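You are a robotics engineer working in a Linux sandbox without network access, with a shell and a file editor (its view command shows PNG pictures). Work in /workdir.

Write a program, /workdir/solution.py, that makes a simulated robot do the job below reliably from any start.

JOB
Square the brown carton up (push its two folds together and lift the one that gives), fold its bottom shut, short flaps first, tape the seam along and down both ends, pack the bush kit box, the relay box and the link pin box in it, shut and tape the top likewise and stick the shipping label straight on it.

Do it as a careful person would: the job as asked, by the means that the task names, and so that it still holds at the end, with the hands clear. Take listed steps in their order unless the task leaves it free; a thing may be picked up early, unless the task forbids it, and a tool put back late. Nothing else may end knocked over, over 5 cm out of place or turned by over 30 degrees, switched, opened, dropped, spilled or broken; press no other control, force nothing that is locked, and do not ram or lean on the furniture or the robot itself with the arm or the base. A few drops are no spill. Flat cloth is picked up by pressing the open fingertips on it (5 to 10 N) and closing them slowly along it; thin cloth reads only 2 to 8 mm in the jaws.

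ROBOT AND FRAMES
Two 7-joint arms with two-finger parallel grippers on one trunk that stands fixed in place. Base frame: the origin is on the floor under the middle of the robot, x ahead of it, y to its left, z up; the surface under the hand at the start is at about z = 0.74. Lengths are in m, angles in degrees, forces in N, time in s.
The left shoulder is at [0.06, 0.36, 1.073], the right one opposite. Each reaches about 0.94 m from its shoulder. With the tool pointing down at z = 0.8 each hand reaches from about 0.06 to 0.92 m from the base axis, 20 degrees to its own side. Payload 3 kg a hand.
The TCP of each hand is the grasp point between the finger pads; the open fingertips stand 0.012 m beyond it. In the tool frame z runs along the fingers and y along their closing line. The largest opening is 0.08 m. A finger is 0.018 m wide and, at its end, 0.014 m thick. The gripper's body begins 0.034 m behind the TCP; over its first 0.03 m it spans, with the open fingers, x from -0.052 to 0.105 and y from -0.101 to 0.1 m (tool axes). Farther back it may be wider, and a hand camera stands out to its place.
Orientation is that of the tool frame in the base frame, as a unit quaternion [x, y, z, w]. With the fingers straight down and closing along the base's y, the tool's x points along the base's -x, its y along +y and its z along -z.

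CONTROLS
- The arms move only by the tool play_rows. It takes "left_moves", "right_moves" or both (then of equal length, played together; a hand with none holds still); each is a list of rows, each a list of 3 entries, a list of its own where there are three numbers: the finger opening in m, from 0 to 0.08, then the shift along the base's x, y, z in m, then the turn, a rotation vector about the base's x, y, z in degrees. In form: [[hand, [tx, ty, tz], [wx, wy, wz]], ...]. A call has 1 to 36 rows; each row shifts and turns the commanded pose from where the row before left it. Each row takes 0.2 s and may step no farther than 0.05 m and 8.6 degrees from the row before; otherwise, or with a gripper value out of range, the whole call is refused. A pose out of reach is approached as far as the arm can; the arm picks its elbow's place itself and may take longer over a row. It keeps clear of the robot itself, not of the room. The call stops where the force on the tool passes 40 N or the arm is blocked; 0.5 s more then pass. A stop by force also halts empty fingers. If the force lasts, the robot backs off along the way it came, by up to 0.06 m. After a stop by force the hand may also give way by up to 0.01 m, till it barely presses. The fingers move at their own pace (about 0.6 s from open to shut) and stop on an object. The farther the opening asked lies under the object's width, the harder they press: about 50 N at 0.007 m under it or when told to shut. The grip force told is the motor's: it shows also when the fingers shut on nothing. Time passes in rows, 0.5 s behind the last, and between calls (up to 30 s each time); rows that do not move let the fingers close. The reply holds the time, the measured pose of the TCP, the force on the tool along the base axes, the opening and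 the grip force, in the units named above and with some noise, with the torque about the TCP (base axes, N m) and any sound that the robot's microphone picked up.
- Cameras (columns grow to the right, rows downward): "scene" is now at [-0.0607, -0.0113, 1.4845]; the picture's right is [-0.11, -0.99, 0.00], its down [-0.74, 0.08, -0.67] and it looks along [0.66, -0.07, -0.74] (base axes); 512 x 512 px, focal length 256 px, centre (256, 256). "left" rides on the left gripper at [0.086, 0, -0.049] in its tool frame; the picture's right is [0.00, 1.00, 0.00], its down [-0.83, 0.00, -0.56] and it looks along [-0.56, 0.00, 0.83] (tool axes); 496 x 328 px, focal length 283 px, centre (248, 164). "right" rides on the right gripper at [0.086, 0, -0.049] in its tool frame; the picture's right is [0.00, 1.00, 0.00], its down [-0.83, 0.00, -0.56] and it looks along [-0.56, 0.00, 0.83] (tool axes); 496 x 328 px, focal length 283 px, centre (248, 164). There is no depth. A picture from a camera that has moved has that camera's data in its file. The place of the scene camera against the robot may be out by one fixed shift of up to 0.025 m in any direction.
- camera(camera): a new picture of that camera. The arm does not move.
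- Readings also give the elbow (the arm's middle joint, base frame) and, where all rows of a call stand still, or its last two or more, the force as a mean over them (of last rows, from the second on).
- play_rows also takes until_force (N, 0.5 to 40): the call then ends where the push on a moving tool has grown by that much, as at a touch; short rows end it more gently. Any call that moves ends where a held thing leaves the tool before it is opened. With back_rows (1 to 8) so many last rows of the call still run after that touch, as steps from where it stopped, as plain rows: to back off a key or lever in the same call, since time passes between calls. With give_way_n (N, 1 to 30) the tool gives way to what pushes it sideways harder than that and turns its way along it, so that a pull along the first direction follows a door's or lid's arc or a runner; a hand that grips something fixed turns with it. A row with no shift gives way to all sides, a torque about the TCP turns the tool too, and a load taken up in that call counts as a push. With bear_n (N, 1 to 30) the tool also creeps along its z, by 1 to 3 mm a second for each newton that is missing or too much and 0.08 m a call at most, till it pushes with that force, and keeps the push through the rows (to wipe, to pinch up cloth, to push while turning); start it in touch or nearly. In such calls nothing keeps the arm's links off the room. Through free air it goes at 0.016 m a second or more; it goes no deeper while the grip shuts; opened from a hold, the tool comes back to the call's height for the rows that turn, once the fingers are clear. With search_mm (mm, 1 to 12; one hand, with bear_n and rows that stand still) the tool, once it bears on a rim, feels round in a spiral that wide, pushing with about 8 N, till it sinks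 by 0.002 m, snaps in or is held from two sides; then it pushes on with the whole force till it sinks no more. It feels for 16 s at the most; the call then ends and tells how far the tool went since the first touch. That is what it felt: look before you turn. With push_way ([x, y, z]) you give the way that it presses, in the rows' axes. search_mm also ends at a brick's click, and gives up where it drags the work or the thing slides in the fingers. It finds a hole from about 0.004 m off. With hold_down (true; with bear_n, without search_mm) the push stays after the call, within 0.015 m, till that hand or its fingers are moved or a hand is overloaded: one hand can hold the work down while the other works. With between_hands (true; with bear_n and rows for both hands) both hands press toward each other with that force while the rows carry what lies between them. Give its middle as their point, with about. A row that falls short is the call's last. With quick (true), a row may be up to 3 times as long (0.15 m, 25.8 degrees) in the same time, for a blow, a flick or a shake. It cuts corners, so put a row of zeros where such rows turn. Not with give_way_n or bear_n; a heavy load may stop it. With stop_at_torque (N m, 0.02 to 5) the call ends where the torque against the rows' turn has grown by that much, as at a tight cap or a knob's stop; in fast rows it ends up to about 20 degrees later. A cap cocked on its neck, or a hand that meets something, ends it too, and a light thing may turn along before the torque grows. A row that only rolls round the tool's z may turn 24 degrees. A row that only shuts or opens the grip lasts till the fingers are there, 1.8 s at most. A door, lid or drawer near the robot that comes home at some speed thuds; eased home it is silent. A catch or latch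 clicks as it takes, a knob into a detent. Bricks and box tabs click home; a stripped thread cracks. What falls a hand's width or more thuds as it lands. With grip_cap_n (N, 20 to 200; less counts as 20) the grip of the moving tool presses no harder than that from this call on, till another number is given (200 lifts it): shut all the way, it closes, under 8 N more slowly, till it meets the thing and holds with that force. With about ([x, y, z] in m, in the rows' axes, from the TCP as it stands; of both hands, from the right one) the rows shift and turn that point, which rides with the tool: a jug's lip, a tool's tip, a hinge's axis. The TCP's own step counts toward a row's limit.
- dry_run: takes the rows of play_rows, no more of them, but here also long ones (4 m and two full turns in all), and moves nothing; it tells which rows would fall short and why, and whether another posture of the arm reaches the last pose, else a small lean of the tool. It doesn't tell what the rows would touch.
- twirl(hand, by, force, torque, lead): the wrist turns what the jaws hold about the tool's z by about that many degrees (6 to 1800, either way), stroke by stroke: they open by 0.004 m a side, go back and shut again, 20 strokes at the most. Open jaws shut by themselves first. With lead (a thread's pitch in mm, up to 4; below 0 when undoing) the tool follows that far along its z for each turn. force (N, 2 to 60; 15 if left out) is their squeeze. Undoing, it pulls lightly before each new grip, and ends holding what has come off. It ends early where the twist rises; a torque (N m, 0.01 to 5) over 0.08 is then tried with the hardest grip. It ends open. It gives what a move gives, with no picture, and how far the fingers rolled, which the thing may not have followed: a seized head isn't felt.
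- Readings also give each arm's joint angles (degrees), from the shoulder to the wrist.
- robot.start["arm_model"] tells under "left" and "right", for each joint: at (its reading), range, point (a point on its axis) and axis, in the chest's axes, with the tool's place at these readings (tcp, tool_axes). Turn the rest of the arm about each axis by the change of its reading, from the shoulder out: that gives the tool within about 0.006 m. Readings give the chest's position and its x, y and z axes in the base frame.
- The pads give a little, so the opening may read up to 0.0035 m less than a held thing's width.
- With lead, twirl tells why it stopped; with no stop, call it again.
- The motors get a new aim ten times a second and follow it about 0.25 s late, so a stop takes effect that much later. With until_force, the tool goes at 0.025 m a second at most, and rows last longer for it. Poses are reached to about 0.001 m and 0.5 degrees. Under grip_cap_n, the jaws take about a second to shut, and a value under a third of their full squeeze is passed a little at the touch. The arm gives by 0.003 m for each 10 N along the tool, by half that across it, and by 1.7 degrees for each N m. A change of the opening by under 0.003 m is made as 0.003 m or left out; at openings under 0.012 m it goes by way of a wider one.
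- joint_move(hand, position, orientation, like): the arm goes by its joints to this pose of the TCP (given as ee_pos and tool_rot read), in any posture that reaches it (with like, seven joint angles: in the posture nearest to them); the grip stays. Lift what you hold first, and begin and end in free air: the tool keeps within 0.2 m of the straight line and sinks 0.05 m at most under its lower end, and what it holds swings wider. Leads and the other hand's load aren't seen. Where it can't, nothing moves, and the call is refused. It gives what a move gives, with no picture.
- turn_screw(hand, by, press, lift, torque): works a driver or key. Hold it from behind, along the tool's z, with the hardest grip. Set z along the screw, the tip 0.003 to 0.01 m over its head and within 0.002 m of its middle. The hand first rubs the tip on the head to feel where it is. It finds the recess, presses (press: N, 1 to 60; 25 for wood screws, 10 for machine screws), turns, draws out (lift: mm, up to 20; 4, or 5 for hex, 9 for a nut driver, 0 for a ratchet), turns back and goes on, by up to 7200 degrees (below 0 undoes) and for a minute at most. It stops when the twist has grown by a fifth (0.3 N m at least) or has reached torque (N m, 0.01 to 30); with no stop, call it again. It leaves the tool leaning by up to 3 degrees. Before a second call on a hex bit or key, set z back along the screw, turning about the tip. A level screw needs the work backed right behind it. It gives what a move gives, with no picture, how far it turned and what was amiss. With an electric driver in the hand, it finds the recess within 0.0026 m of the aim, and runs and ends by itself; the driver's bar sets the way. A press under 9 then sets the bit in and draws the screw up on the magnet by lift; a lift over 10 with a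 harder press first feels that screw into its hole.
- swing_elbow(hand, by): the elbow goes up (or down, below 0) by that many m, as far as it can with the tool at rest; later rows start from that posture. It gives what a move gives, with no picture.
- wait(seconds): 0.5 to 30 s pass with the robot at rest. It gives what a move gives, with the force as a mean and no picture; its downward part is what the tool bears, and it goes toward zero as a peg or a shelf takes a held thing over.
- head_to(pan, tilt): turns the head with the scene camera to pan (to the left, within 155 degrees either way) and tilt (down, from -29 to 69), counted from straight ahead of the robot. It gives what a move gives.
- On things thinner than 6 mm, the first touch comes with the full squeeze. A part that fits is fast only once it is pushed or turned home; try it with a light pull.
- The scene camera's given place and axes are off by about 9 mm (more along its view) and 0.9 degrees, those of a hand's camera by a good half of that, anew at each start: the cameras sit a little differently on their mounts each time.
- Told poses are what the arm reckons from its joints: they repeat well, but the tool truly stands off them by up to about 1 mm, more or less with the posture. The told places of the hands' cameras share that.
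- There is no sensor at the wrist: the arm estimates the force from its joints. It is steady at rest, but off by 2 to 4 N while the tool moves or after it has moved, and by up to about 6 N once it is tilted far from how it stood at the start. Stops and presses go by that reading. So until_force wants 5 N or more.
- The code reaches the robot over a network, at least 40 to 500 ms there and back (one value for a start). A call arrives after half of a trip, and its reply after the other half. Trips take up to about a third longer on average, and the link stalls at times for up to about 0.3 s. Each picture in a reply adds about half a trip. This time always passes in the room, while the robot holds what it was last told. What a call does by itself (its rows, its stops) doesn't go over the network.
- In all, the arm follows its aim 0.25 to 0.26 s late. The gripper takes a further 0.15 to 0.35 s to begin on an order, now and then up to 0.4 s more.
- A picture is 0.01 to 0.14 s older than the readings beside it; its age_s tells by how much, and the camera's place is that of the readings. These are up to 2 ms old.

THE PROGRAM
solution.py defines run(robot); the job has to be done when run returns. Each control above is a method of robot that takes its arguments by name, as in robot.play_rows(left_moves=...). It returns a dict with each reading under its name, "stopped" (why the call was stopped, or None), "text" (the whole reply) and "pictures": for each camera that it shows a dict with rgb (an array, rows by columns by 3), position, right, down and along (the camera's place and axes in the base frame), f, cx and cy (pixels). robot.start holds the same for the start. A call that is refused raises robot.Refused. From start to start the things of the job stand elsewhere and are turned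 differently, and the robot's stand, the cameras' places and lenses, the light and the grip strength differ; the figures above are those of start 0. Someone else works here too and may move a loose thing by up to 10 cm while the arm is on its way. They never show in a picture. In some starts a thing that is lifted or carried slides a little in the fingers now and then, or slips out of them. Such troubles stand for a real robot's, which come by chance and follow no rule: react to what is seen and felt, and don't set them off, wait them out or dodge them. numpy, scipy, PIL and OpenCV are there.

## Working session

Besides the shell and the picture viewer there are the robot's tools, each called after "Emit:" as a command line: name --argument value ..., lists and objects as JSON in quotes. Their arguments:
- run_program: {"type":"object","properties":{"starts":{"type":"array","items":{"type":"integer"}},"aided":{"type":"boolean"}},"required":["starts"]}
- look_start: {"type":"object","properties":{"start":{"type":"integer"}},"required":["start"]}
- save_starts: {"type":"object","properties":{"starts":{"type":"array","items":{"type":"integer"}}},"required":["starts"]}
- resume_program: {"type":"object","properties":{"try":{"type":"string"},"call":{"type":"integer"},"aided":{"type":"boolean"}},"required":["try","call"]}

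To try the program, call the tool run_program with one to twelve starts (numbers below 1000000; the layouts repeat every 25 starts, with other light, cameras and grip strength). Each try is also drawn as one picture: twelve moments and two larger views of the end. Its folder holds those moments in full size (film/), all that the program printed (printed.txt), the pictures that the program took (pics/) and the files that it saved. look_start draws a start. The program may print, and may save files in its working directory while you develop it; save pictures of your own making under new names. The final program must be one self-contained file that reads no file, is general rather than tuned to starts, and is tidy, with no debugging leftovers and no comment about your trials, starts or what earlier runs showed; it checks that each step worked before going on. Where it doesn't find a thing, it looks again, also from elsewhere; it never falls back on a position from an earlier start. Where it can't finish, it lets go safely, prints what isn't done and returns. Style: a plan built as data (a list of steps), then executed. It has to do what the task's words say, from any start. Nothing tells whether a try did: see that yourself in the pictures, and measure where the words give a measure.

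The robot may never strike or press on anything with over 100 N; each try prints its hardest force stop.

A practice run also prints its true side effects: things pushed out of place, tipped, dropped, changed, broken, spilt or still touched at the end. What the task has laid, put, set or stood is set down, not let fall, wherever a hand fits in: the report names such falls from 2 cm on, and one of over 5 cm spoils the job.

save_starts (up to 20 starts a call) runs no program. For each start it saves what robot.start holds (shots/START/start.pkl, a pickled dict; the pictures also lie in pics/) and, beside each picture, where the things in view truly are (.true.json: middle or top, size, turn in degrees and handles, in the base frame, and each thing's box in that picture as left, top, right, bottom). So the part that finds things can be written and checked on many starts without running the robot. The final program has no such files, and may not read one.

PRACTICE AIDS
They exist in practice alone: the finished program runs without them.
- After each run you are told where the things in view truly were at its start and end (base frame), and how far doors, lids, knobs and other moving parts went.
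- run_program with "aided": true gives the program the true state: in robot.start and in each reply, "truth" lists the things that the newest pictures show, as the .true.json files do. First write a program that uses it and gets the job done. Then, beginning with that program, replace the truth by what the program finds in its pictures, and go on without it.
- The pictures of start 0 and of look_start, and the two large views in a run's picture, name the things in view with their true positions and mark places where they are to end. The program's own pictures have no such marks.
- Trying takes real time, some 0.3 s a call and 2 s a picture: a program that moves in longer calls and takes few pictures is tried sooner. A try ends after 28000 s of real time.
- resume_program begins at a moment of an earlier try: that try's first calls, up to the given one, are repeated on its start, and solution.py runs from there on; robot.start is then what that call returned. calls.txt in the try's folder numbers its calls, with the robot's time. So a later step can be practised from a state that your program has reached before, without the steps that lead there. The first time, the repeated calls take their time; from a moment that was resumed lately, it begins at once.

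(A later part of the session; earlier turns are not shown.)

```bash
cd /workdir && cat tools/C && tools/C; awk 'length>100 {print FILENAME": "FNR": "length}' solution.py; wc -l solution.py main/*; md5sum solution.py
```

```text
#!/bin/bash
cd /workdir; cat main/a_base.py main/b_vision.py main/c_scene.py main/d_poses.py main/e_job.py > solution.py; python -c "import ast;ast.parse(open('solution.py').read())"; wc -l solution.py; md5sum solution.py
2201 solution.py
1bc1b62dd2be591fea5825519ac4bc3e  solution.py
solution.py: 1504: 101
  2201 solution.py
   377 main/a_base.py
   447 main/b_vision.py
   284 main/c_scene.py
   267 main/d_poses.py
   134 main/dev.py
   826 main/e_job.py
  4536 total
1bc1b62dd2be591fea5825519ac4bc3e  solution.py
```

```bash
cd /workdir && diff -r main_bak18 main
```

```text
diff -r main_bak18/d_poses.py main/d_poses.py
13,15d12
< # The seam's heading for taping and labelling, at which both arms reach well.
< TAPING = 25.0
< 
33a31,38
> def taping_heading(x, y):
>     """The seam's heading for taping and labelling, at which both arms reach well.
> 
>     It is less for a carton that stands near and to the right, to spare the left wrist.
>     """
>     return 25 + min(70 * (x - 0.655) + 55 * y, 0)
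> 
> 
218c223
<     taping, end_on = (Carton(x, y, yaw, HINGES["top"]) for yaw in (TAPING, 90))
---
>     taping, end_on = (Carton(x, y, yaw, HINGES["top"]) for yaw in (taping_heading(x, y), 90))
225c230
<                   clamping_pose(hand, vec(x - 0.04, y, TABLE + 0.15), TAPING, 0, 12, -0.03)]
---
>                   clamping_pose(hand, vec(x - 0.04, y, TABLE + 0.15), taping.yaw, 0, 12, -0.03)]
diff -r main_bak18/e_job.py main/e_job.py
81a82,84
>         if abs(arms.aim[hand].R[2, 2]) < 0.5:  # level fingers hold the gun down by the carton
>             clear = taping_pose(self.scene.carton, 0.05, 0.1, 0, 0.08)
>             arms.go(hand, Pose(vec(*arms.aim[hand].p[:2], clear.p[2])), clear)
126,127c129,130
<             cartons = [Carton(x, y, yaw, HINGES["bottom"]) for yaw in (TAPING, 55, 90)]
<             shut = Carton(x, y, TAPING, HINGES["bottom"], 0, 90, 90, 90)
---
>             cartons = [Carton(x, y, yaw, HINGES["bottom"]) for yaw in (taping_heading(x, y), 55, 90)]
>             shut = cartons[0]._replace(left=90, right=90, short=90)
359a363,365
>     def swivel_for_taping(self):
>         self.swivel(taping_heading(*self.site[:2]))
> 
535a542
>         arms.heard = ""
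540d546
<         arms.go("left", taping_pose(carton, 0.05, 0.1, 0, 0.08))
762c768
<         Step("turn the carton for taping", Job.swivel, (TAPING,)),
---
>         Step("turn the carton for taping", Job.swivel_for_taping),
```

```bash
cd /workdir && cat main/e_job.py
```

```text
# ---------------------------------------------------------------------------------------------
# The steps of the job
# ---------------------------------------------------------------------------------------------

BOX_GRIP = 25
FLAP_GRIP = 50
FULL_GRIP = 200
ROLLER_FORCE = 7
HOLDING_FORCE = 24
CARRY_HEIGHT = 0.1
CLAMP = 0.007

# Which hand packs a box, how it holds it, how far beyond the seam it goes and how high over the
# floor it may stay. The first two lie end to end across the carton, and the third lies on top.
Packing = namedtuple("Packing", "hand grasp across leeway")
PACKING = {"relay box": Packing("left", Grasp(0, 30, 0, -0.018, 0.013), 0.0495, 0.015),
           "bush kit box": Packing("right", Grasp(0, 30, 0, -0.002, 0.013), 0.026, 0.015),
           "link pin box": Packing("left", Grasp(0, 0, 0, 0, 0.013), -0.02, 0.057)}


class Job:
    """One method for each step; each looks before it acts and checks what it has done."""

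    def __init__(self, robot):
        self.arms = Arms(robot)
        self.scene = Scene(self.arms)
        self.site = None
        self.gun_home = None
        self.label_home = None
        self.taken_at = {}
        self.cleared = set()
        self.balked = []

    # ----- Taking things and putting them down ---------------------------------------------------

    def pick_up(self, name, hand, pose, width, force):
        """Go down round a thing, feeling for anything in the way, and grip it."""
        arms = self.arms
        arms.reach(hand, raised(pose, 0.055))
        self.balked.append(pose)
        require(not arms.go(hand, pose, step=0.01, until_force=9), "the fingers met something")
        self.balked.pop()
        self.taken_at[hand] = pose._replace(grip=None)
        del self.scene.places[name]
        require(abs(arms.grasp(hand, force) - width) < 0.015, f"the {name} is not in the fingers")

    def untried(self, pose):
        """Whether a pose differs from all those at which the hand has met something."""
        return all(abs(hand_points(pose) - hand_points(old)).max() > 0.015 for old in self.balked)

    def drag(self, hand, pose, shift, force):
        """Press the fingertips on a thing that lies a little below this pose, and draw it along."""
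        arms = self.arms
        arms.reach(hand, pose)
        arms.go(hand, raised(pose, -0.03), step=0.005, until_force=8)
        arms.go(hand, Pose(arms.aim[hand].p + shift), step=0.008, least=4, bear_n=force,
                push_way=[0, 0, -1])
        arms.take_up([hand])
        arms.go(hand, raised(arms.aim[hand], 0.05))

    def set_down(self, hand, pose):
        """Lower what the hand holds until it is borne; gives how far over the pose that was."""
        arms, above = self.arms, np.inf
        for _ in range(3):
            arms.go(hand, raised(pose, -0.006)._replace(grip=None), step=0.005, until_force=6)
            before, above = above, arms.measured(hand).p[2] - pose.p[2]
            if above < 0.008 or before - above < 0.006:
                break
        return above

    def let_go(self, hand, wider=0.022, up=0.07):
        arms = self.arms
        arms.go(hand, Pose(grip=min(arms.opening(hand) + wider, WIDE_OPEN)))
        self.taken_at.pop(hand, None)
        arms.go(hand, raised(arms.aim[hand], up), step=0.025)

    def put_back(self, hand, **options):
        """Set what the hand holds down where it was taken."""
        arms, pose = self.arms, self.taken_at[hand]
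        if abs(arms.aim[hand].R[2, 2]) < 0.5:  # level fingers hold the gun down by the carton
            clear = taping_pose(self.scene.carton, 0.05, 0.1, 0, 0.08)
            arms.go(hand, Pose(vec(*arms.aim[hand].p[:2], clear.p[2])), clear)
        if np.linalg.norm((arms.aim[hand].p - pose.p)[:2]) > 0.02:
            arms.rise(hand)
            arms.go(hand, arms.overhead(pose))
        if not arms.go(hand, raised(pose, 0.05), **options):
            self.set_down(hand, pose)
        self.let_go(hand, 0.03)

    def back_out(self, hand):
        """Open the fingers and draw them back the way they point."""
        arms, pose = self.arms, self.arms.aim[hand]
        self.taken_at.pop(hand, None)
        if pose.p[2] < arms.ceiling:
            arms.go(hand, Pose(grip=max(pose.grip, min(arms.opening(hand) + 0.02, WIDE_OPEN))))
            arms.go(hand, Pose(pose.p - pose.R[:, 2] * 0.06), step=0.015)

    def withdraw(self):
        self.arms.rest(*HANDS)

    def recover(self):
        """Draw the hands clear, putting back what they hold, and look at the carton again."""
        arms = self.arms
        arms.take_up(HANDS)
        if self.taken_at:
            arms.move({hand: [Pose()] for hand in self.taken_at}, least=6)
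        loaded = [hand for hand in self.taken_at if arms.opening(hand) > 0.01]
        for hand in HANDS:
            if hand not in loaded:
                self.back_out(hand)
        arms.rest(*(hand for hand in HANDS if hand not in loaded))
        for hand in loaded:
            self.put_back(hand, until_force=12)
        arms.rest(*HANDS)
        if self.scene.carton:
            self.scene.inspect_carton()

    # ----- Making room ---------------------------------------------------------------------------

    def choose_site(self, poses_at, liked, obstacles, needed=()):
        """A spot for the carton near the one liked, with room for the hands in these poses.

        The carton itself keeps clear of the obstacles, and of the hand poses that are `needed`.
        """
        def merit(site):
            x, y, _ = site
            cartons = [Carton(x, y, yaw, HINGES["bottom"]) for yaw in (taping_heading(x, y), 55, 90)]
            shut = cartons[0]._replace(left=90, right=90, short=90)
            room = min(clearance(poses_at(x, y), obstacles), 0.025,
                       gap(np.vstack([rim_of("carton", at) for at in cartons]), obstacles) - 0.02,
                       *(clearance([pose], blocks_of("carton", shut)) for pose in needed))
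            stretch = max(span("left", x, y) - 0.7, span("right", x, y) - 0.75, 0)
            return room - 0.1 * np.linalg.norm(site - liked) - 0.5 * stretch

        nearest = max(self.scene.near + 0.1, 0.63)
        return max(block(nearest + np.arange(4) * 0.01, np.arange(-0.08, 0.13, 0.01), (TABLE,)),
                   key=merit)

    def survey(self):
        """Find everything, and choose the spot where the carton is folded and taped."""
        scene = self.scene
        scene.survey()
        self.gun_home = scene.places["tape gun"]
        self.site = self.choose_site(closing_poses, vec(0.66, 0.03, TABLE),
                                     scene.obstacles("flat carton", *BOXES),
                                     gun_taking_poses(self.gun_home)
                                     + drawing_poses(scene.places["label"]))

    def can_carry(self, hand, pose, margin):
        """Whether the arm gets to a pose and to carrying height, so far from its joints' stops."""
        return all(self.arms.posture(hand, raised(pose, up))[1] > margin
                   for up in (0, CARRY_HEIGHT))

    def choose_grasp(self, name):
        """The plainest grasp that the arm reaches with the hand clear of all else, or None."""
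        place, obstacles = self.scene.locate(name), self.scene.obstacles(name)
        hand = PACKING[name].hand
        best, least = None, np.inf
        for cost, grasp in box_grasps(place, hand):
            if cost > least:
                break
            pose = box_pose(place, grasp)
            room = min(clearance([pose, raised(pose, 0.04)], obstacles),
                       hand_points(pose)[:, 2].min() - TABLE + 0.005, 0.01)
            cost += (0.01 - room) * 1500
            if room > 0 and cost < least and self.untried(pose) and self.can_carry(hand, pose, 6):
                best, least = grasp, cost
        return best

    def free_spot(self, name, grasp):
        """A place for a box at the side of the table, turned as it will lie in the carton."""
        scene, hand = self.scene, PACKING[name].hand
        side, obstacles = SIDE[hand], scene.obstacles(name)
        yaw = wrap(90 + grasp.side, 180, 135 * side) - grasp.side
        packing = PACKING[name].grasp._replace(side=-90 * side - yaw)

        def merit(place):
            if not scene.on_table(place.x, place.y, 0.06):
                return -9
            room = min(clearance([box_pose(place, grasp), box_pose(place, packing)], obstacles),
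                       gap(rim_of(name, place), obstacles) - 0.03)
            return (8 * min(room, 0.02) + min(abs(place.y - self.site[1]), 0.54)
                    - 0.3 * abs(place.x - 0.66) - 0.05 * abs(place.y))

        spots = [scene.places[name]._replace(x=x, y=y, yaw=yaw)
                 for x, y in block(np.arange(0.58, 0.82, 0.02), side * np.arange(0.3, 0.69, 0.015))]
        for spot in sorted(spots, key=merit, reverse=True):
            if self.can_carry(hand, box_pose(spot, grasp), 0):
                return spot
        raise Trouble(f"there is no place to put the {name}")

    def way_out(self, name):
        """How to drag a thing toward open ground: the hand, its pose and the shift; or None."""
        arms, place, obstacles = self.arms, self.scene.locate(name), self.scene.obstacles(name)
        taker, room = (PACKING[name].hand, 0.08) if name in BOXES else ("left", 0.135)
        highest = max(blocks_of(name, place), key=lambda item: item.top)

        def merit(goal):
            return (min(gap(rim_of(name, goal), obstacles), room)
                    - 10 * scrape(name, place, goal, obstacles)
                    - max(span(taker, goal.x, goal.y) - 0.72, 0)
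                    - 0.1 * np.linalg.norm(middle(goal) - middle(place)))

        goals = [place._replace(x=x, y=y)
                 for x, y in block(*np.add.outer(place[:2], np.arange(-0.18, 0.19, 0.03)))
                 if self.scene.on_table(x, y, 0.04)]
        for goal in sorted(goals, key=merit, reverse=True)[:12]:
            if merit(goal) < merit(place) + 0.01:
                break
            shift = middle(goal) - middle(place)
            point = vec(highest.x, highest.y, highest.top + 0.02) - unit(shift) * 0.006
            for tilt, heading, hand in product((0, 25, 40, 55), range(-180, 180, 30), HANDS):
                pose = fingertips_at(point, tool(heading, tilt, 1), 0.0, UP)
                path = [pose._replace(p=pose.p + shift * part - UP * 0.02) for part in (0, 0.5, 1)]
                if clearance(path, obstacles) > 0.008 and all(
                        arms.posture(hand, stage)[1] > 8 for stage in path):
                    return hand, pose, shift
        return None

    def draw_out(self, name):
        """Drag a thing that cannot be grasped where it lies."""
        way_out = self.way_out(name)
        require(way_out, f"the {name} cannot be got at")
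        hand, pose, shift = way_out
        self.arms.rest(other(hand))
        self.drag(hand, pose, shift, 9)
        self.arms.rest(hand)
        x, y, _ = middle(self.scene.places[name]) + shift
        self.scene.places[name] = self.scene.places[name]._replace(x=x, y=y)

    def set_aside(self, name):
        """Move a box to the side, out of the way of the work."""
        arms, scene, hand = self.arms, self.scene, PACKING[name].hand
        if not self.choose_grasp(name):
            scene.inspect(name, hand)
        if not self.choose_grasp(name):
            self.draw_out(name)
        grasp = self.choose_grasp(name)
        arms.rest(other(hand))
        place = scene.inspect(name, hand, scene.places[name].yaw + grasp.side if grasp else 180)
        grasp = self.choose_grasp(name)
        require(grasp is not None, f"there is no room to take the {name}")
        spot = self.free_spot(name, grasp)
        taking, setting = box_pose(place, grasp), box_pose(spot, grasp)
        self.pick_up(name, hand, taking, taking.grip - 0.027, BOX_GRIP)
        first, last = (wrap(at.yaw + grasp.side, near=115 * SIDE[hand]) for at in (place, spot))
        halfway = place._replace(x=min(place.x, 0.8), yaw=(first + last) / 2 - grasp.side)
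        arms.go(hand, *(raised(box_pose(at, grasp), up)._replace(grip=None) for at, up in (
            (place, CARRY_HEIGHT), (halfway, CARRY_HEIGHT), (spot, CARRY_HEIGHT), (spot, 0.025))),
            step=0.03)
        require(arms.opening(hand) > 0.02, f"the {name} has slipped out")
        self.set_down(hand, setting)
        scene.places[name] = spot
        self.let_go(hand)

    def clear_boxes(self, dragging=False):
        """Set aside the boxes that lie near the work, as far as they can be got at."""
        for name in BOXES:
            near = abs(self.scene.locate(name).y - self.site[1]) < 0.44
            if near and name not in self.cleared and (self.choose_grasp(name)
                                                      or dragging and self.way_out(name)):
                self.set_aside(name)
                self.cleared.add(name)

    # ----- Squaring the carton up ----------------------------------------------------------------

    def opening_room(self, flat, obstacles):
        return clearance([opening_pose(flat, hand, stage) for hand in HANDS
                          for stage in OPENING[:1] + OPENING[7::2]], obstacles)

    def slide_flat(self):
        """Slide the flat carton, under two fingertips, to where both folds can be got at."""
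        arms, scene, name = self.arms, self.scene, "flat carton"
        obstacles = scene.obstacles(name)
        boxes = [item for box in BOXES for item in blocks_of(box, scene.locate(box))]
        for slides_left in (3, 2, 1, 0):
            hand = HANDS[int(scene.locate(name).y < -0.01)]
            arms.rest(other(hand))
            flat = scene.inspect(name, hand)

            def merit(goal):
                return (min(self.opening_room(goal, obstacles), 0.02)
                        - scrape(name, flat, goal, obstacles)
                        + 0.3 * min(gap(rim_of(name, goal), boxes), 0.05)
                        - 0.03 * np.linalg.norm(middle(goal) - middle(flat)))

            spots = block(np.arange(scene.near + 0.1, 0.76, 0.015), np.arange(-0.16, 0.17, 0.015))
            goal = max((flat._replace(x=x, y=y) for x, y in spots), key=merit)
            if merit(flat) > merit(goal) - 0.006 or not slides_left:
                break
            heading = flat.yaw + 90 - 90 * SIDE[hand]
            point = middle(flat, 0.035) - way(heading) * 0.035
            self.drag(hand, pressing_pose(point, heading, 0, 0.07), middle(goal) - middle(flat), 12)
            scene.places[name] = goal
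        require(self.opening_room(flat, obstacles) > -0.003, "there is no room to open the carton")

    def square_up(self):
        """Push the folds together, follow the one that rises, and stand the carton bottom up."""
        arms, scene = self.arms, self.scene
        flat = scene.places["flat carton"]
        x, y, _ = self.choose_site(standing_poses, self.site, scene.obstacles("flat carton"))
< truncated lines 304-518 >
...10, 0.15))
        holding = [pressing_pose(on_top(carton, 0.05, 0, height), carton.yaw + heading, tilt, grip)
                   for heading, tilt, height, grip in HOLDING]
        arms.reach("right", holding[0], POSTURES["holding"]["right"])
        arms.go("right", *holding[1:], step=0.005, spin=5, ramp=True)
        self.hold_down()
        arms.go("left", taping_pose(carton, -0.165, 0.03, -12, 0.05))
        hold = slipped(GUN_HOLD, gripped, scene.in_fingers("tape gun", "left", GUN_HOLD))
        arms.heard = ""
        roll(STROKE["approach"])
        roll(STROKE["near end"], ahead)
        roll(STROKE["onto the top"], -UP, 0.0004)
        behind = pressing_pose(on_top(carton, -0.02, -0.045, -0.006), carton.yaw + 80, 45, 0.06)
        arms.go("right", raised(arms.aim["right"], 0.02), step=0.005)
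        arms.go("right", Pose(arms.aim["right"].p + UP * 0.01 - aside * 0.1, behind.R))
        roll(STROKE["seam"])
        arms.go("right", raised(behind, 0.034))
        arms.go("right", behind, step=0.01)
        self.hold_down()
        roll(STROKE["round the edge"])
        roll(STROKE["far end"], -ahead)
        for stage in STROKE["cutting"]:
            if not self.tape_is_cut():
                roll([stage])
        arms.heard = ""
        roll(STROKE["away"])
        require(self.tape_is_cut() or "rip" not in arms.heard, "the tape is not cut")
        arms.go("right", raised(behind, 0.05))
        arms.rest("right")

    def return_gun(self):
        """Lay the gun where it first lay; if it has fallen elsewhere, fetch it from there."""
        home = self.gun_home
        for _ in range(2):
            if "left" in self.taken_at:
                self.put_back("left")
                self.scene.places["tape gun"] = home
            gun = self.find_gun()
            if np.linalg.norm(middle(gun) - middle(home)) < 0.025 and abs(gun.yaw - home.yaw) < 15:
                return
            self.take_gun()
        raise Trouble("the gun is not in its place")

    def check_tape(self):
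        carton = self.scene.inspect_carton(left=90, right=90, short=90)
        require(min(carton.left, carton.right) > 75, "the tape does not hold the flaps")
        self.scene.inspect_tape()

    # ----- Turning over and packing --------------------------------------------------------------

    def turn_over(self):
        """Clamp the carton between the hands and tip it forward, a quarter turn at a time."""
        arms, scene = self.arms, self.scene
        carton = scene.carton
        x, y, _ = self.choose_site(packing_poses, self.site, scene.obstacles("carton"))
        half_height = (carton.z + CARD / 2 - TABLE) / 2

        def clamp(*stages, **options):
            arms.both(lambda hand: [clamping_pose(hand, *stage) for stage in stages], **options)

        def tip(offset, halves, roll, tilts):
            stages = []
            for angle in range(0, 91, 15):
                height = halves[0] * sin(angle) + halves[1] * cos(angle) + 0.015
                point = vec(x, y, TABLE + height) + turn(LEFT, angle) @ offset
                stages.append((point, 0, roll + angle, np.interp(angle, (0, 90), tilts), CLAMP))
            clamp(*stages, step=0.02, spin=6)
            clamp((point - UP * 0.015, 0, roll + 90, tilts[1], CLAMP),
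                  (point - UP * 0.015, 0, roll + 90, tilts[1], -0.008), step=0.004)
            return point - UP * 0.015

        first = on_top(carton, -0.045, 0, -0.028)
        for hand in HANDS:
            arms.travel(hand, clamping_pose(hand, first, carton.yaw, 0, 30, -0.04),
                        POSTURES["turning"][hand])
        clamp((first + UP * 0.08, carton.yaw, 0, 20, -0.03), (first, carton.yaw, 0, 12, -0.015))
        clamp((first, carton.yaw, 0, 12, CLAMP), (first + UP * 0.015, carton.yaw, 0, 12, CLAMP),
              step=0.005)
        require((arms.force("left") - arms.force("right"))[1] > 10,
                "the carton is not between the hands")
        offset = vec(-0.045, 0, first[2] - TABLE - half_height)
        point = tip(offset, (HALF_LENGTH, half_height), 0, (12, 0))
        second = vec(x + 0.004, y, point[2])
        clamp((second, 0, 90, 0, -0.008), step=0.02)
        clamp((second, 0, 90, 0, CLAMP), step=0.005)
        point = tip(vec(0.004, 0, 0.045), (half_height, HALF_LENGTH), 90, (0, -14))
        clamp((point + UP * 0.02, 0, 180, -14, -0.03), (point + UP * 0.2, 0, 180, -14, -0.08))
        scene.carton = Carton(x, y, 0, HINGES["top"])
        scene.inspect_carton()

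    def spread_flaps(self):
        """Bend both long flaps out, so that a hand fits in between them."""
        arms, scene = self.arms, self.scene
        carton = scene.carton

        def inside(hand, angle):
            return flap_pose(carton, hand, angle, 0.058, 20, inside=True)

        start = {"left": max(carton.left, 0) + 10, "right": max(carton.right, 0) + 10}
        for hand in HANDS:
            arms.travel(hand, inside(hand, start[hand]), POSTURES["long flaps"][hand])
        arms.both(lambda hand: [raised(inside(hand, start[hand]), 0.04), inside(hand, start[hand])],
                  step=0.025)
        arms.both(lambda hand: [inside(hand, angle)
                                for angle in (-15, -30, -45, -60, -80, -100, -80, -60, -40)],
                  step=0.01)
        arms.both(lambda hand: [raised(arms.aim[hand], 0.1)], step=0.03)
        carton = scene.inspect_carton(left=-30, right=-30)
        require(max(carton.left, carton.right) < -15, "the long flaps have sprung back")

    def packing_grasp(self, name):
        """The grasp for lowering a box into the carton, or None if it lies badly for that."""
        hand, grasp = PACKING[name][:2]
        place = self.scene.locate(name)
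        grasp = grasp._replace(side=180 * round((-90 * SIDE[hand] - place.yaw) / 180))
        pose = box_pose(place, grasp)
        fits = (abs(wrap(place.yaw - 90, 180)) < 45 and self.arms.can_reach(hand, pose)
                and clearance([pose], self.scene.obstacles(name)) > 0.008 and self.untried(pose))
        return grasp if fits else None

    def pack(self, name):
        """Carry a box to its place in the middle of the carton, lying across it."""
        arms, scene = self.arms, self.scene
        hand = PACKING[name].hand
        arms.rest(other(hand))
        if name not in scene.places and scene.in_carton(name, hand):
            return
        for moves_left in (2, 1, 0):
            if self.packing_grasp(name):
                scene.inspect(name, hand, -90 * SIDE[hand])
            grasp = self.packing_grasp(name)
            if grasp:
                break
            require(moves_left, f"the {name} lies badly")
            self.set_aside(name)
        carton, place = scene.carton, scene.places[name]
        heading = carton.yaw - 90 * SIDE[hand]
        x, y, _ = middle(carton) + way(heading) * PACKING[name].across
        goal = place._replace(x=x, y=y, yaw=heading - grasp.side, z=TABLE + 2 * CARD)
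        hold = relative(box_pose(place, grasp), place)
        self.pick_up(name, hand, box_pose(place, grasp), place.size[1], BOX_GRIP)
        over = carton.z + FLAP + 0.015
        beside = place._replace(y=np.clip(place.y, y - 0.34, y + 0.34), z=TABLE + CARRY_HEIGHT)
        arms.go(hand, *(absolute(hold, at) for at in (
            place._replace(z=beside.z), beside, beside._replace(z=over), goal._replace(z=over))))
        carried = scene.in_fingers(name, hand, hold, place.size)
        require(abs(carried.dip) < 13, f"the {name} has turned in the fingers")
        slip = carried.x + sin(carried.dip) * place.size[2] / 2
        if abs(slip) > 0.0035:
            hold = hold._replace(p=hold.p - AHEAD * slip)
        arms.go(hand, absolute(hold, goal._replace(z=over)))
        self.lower_in(name, absolute(hold, goal), way(heading))
        self.let_go(hand, 0.012, 0.2)
        require(scene.in_carton(name, hand), f"the {name} is not in the carton")

    def lower_in(self, name, pose, across):
        """Lower a box into the carton; where it catches, try a little to either side."""
        hand = PACKING[name].hand
        for nudge in (0, 0.004, -0.004):
            nudged = pose._replace(p=pose.p + across * nudge)
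            self.arms.go(hand, raised(nudged, 0.102), step=0.02)
            if self.set_down(hand, nudged) < PACKING[name].leeway:
                return
        raise Trouble(f"the {name} does not go down")

    def raise_flaps(self):
        """Push the spread long flaps back up."""
        arms, scene = self.arms, self.scene
        carton = scene.carton

        def outside(hand, angle, radius=0.06):
            return flap_pose(carton, hand, angle, radius, 42)

        for hand in HANDS:
            arms.travel(hand, outside(hand, -68, 0.078), POSTURES["long flaps"][hand])
        arms.both(lambda hand: [outside(hand, -68, 0.078)])
        arms.both(lambda hand: [outside(hand, angle)
                                for angle in (-68, -45, -25, -5, 10, -10, -25)], step=0.01)
        arms.both(lambda hand: [raised(arms.aim[hand], 0.06)])
        carton = scene.inspect_carton(yaw=carton.yaw + 180, left=-7, right=-7)
        require(min(carton.left, carton.right) > -20, "the long flaps have sprung back")

    # ----- Labelling -----------------------------------------------------------------------------

    def take_label(self):
        """Pinch the end that stands out over the feeder, and draw the label off; gives the hold."""
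        arms = self.arms
        arms.rest("left")
        label = self.scene.inspect("label", "right")
        self.label_home = self.label_home or label
        require(np.linalg.norm(middle(label) - middle(self.label_home)) < 0.03,
                "the label is no longer on the feeder")
        poses = drawing_poses(label)
        arms.travel("right", poses[0], POSTURES["label"]["right"])
        arms.go("right", poses[0])
        arms.go("right", *poses[1:3], step=0.008)
        arms.go("right", poses[3], least=10, ramp=True)
        arms.grasp("right", FULL_GRIP)
        arms.go("right", *poses[4:], step=0.005, least=2)
        return label_hold(label)

    def lay_label(self):
        """Lay the label beside the tape, far end first, and hold that end while letting go."""
        arms, scene = self.arms, self.scene
        if self.label_home and scene.label_on_carton():
            return
        goal = label_place(scene.carton)
        hold = self.take_label()
        arms.go("right", raised(arms.aim["right"], 0.04), label_pose(goal, hold, -0.01, 0.11, 45))
        view = scene.view_of("left", middle(goal, 0.08), goal.yaw + 35, 0.33, 45)
        hold = relative(hold, scene.in_fingers("held label", "right", hold, view=view))
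        arms.go("right", *(label_pose(goal, hold, *stage) for stage in LAYING), step=0.005, spin=3)
        arms.reach("left", dabbing_pose(goal, 0.08, 0.07, 232, 38), POSTURES["label"]["left"])
        arms.go("left", dabbing_pose(goal, 0.04, 0.02, 232, 38))
        arms.go("left", dabbing_pose(goal, 0.04, -0.004, 232, 38), step=0.005)
        arms.go("right", Pose(grip=0.012))
        arms.go("right", label_pose(goal, hold, -0.075, 0.024, 50),
                label_pose(goal, hold, -0.1, 0.04, 45), step=0.005)
        arms.rest("right")
        arms.go("left", raised(arms.aim["left"], 0.03), step=0.006)

    def press_label(self):
        """Press the label down all over, and check that it lies straight."""
        arms, scene = self.arms, self.scene
        label = scene.label_on_carton()
        require(label, "the label is not on the carton")
        arms.reach("left", dabbing_pose(label, 0.044, 0.04), POSTURES["label"]["left"])
        for grip, direction in ((0.014, -1), (0.044, 1)):
            arms.go("left", *(dabbing_pose(label, along * direction, height)._replace(grip=grip)
                              for along in np.linspace(-0.044, 0.044, 5)
                              for height in (0.014, -0.004, -0.004, 0.014)), step=0.007)
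        label = scene.label_on_carton()
        require(label and abs(label.yaw - scene.carton.yaw) < 6, "the label lies askew")


# ---------------------------------------------------------------------------------------------
# The plan
# ---------------------------------------------------------------------------------------------

ATTEMPTS = 6

# After a step has failed, the work is taken up again `back` steps before it. The work goes on
# past a step that keeps failing only if that step is not `vital`.
Step = namedtuple("Step", "goal action arguments back vital", defaults=((), 0, True))


def closing(face):
    return [
        Step("turn the carton's ends to the hands", Job.swivel, (90,)),
        Step(f"fold the short {face} flaps", Job.fold_short_flaps, back=1),
        Step("turn the carton for taping", Job.swivel_for_taping),
        Step(f"fold the long {face} flaps", Job.fold_long_flaps),
        Step(f"tape the {face}", Job.tape),
        Step("put the tape gun back", Job.return_gun, vital=False),
        Step(f"make sure of the {face} tape", Job.check_tape, back=2),
    ]


PLAN = [
    Step("find the things", Job.survey),
    Step("move the boxes out of the way", Job.clear_boxes),
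    Step("make room round the flat carton", Job.slide_flat),
    Step("move the boxes that it hemmed in", Job.clear_boxes, (True,)),
    Step("square the carton up", Job.square_up, back=2),
    *closing("bottom"),
    Step("turn the carton over", Job.turn_over),
    Step("spread the top flaps", Job.spread_flaps),
    *(Step(f"pack the {name}", Job.pack, (name,)) for name in PACKING),
    Step("raise the top flaps", Job.raise_flaps),
    *closing("top"),
    Step("lay the label on the top", Job.lay_label),
    Step("press the label down", Job.press_label, back=1),
    Step("draw the hands clear", Job.withdraw),
]


def get_clear(job):
    """Whether the hands got free after a failed step."""
    for _ in range(ATTEMPTS):
        try:
            job.recover()
            return True
        except (Trouble, job.arms.robot.Refused) as trouble:
            print(f"Could not get clear: {trouble}")
    return False


def execute(job, plan):
    """Work through the plan, trying again after trouble; gives the steps that were not done."""
    index, failures, passed_over = 0, Counter(), []
    while index < len(plan):
        step = plan[index]
        try:
            step.action(job, *step.arguments)
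            index += 1
        except (Trouble, job.arms.robot.Refused) as trouble:
            print(f"Could not {step.goal}: {trouble}")
            failures[index] += 1
            spent = failures[index] >= ATTEMPTS
            if not get_clear(job) or spent and step.vital:
                break
            passed_over += [step] * spent
            index += 1 if spent else -step.back
    return passed_over + plan[index:]


def run(robot):
    left_over = execute(Job(robot), PLAN)
    print("Not done: " + "; ".join(step.goal for step in left_over) if left_over else "All done.")
```

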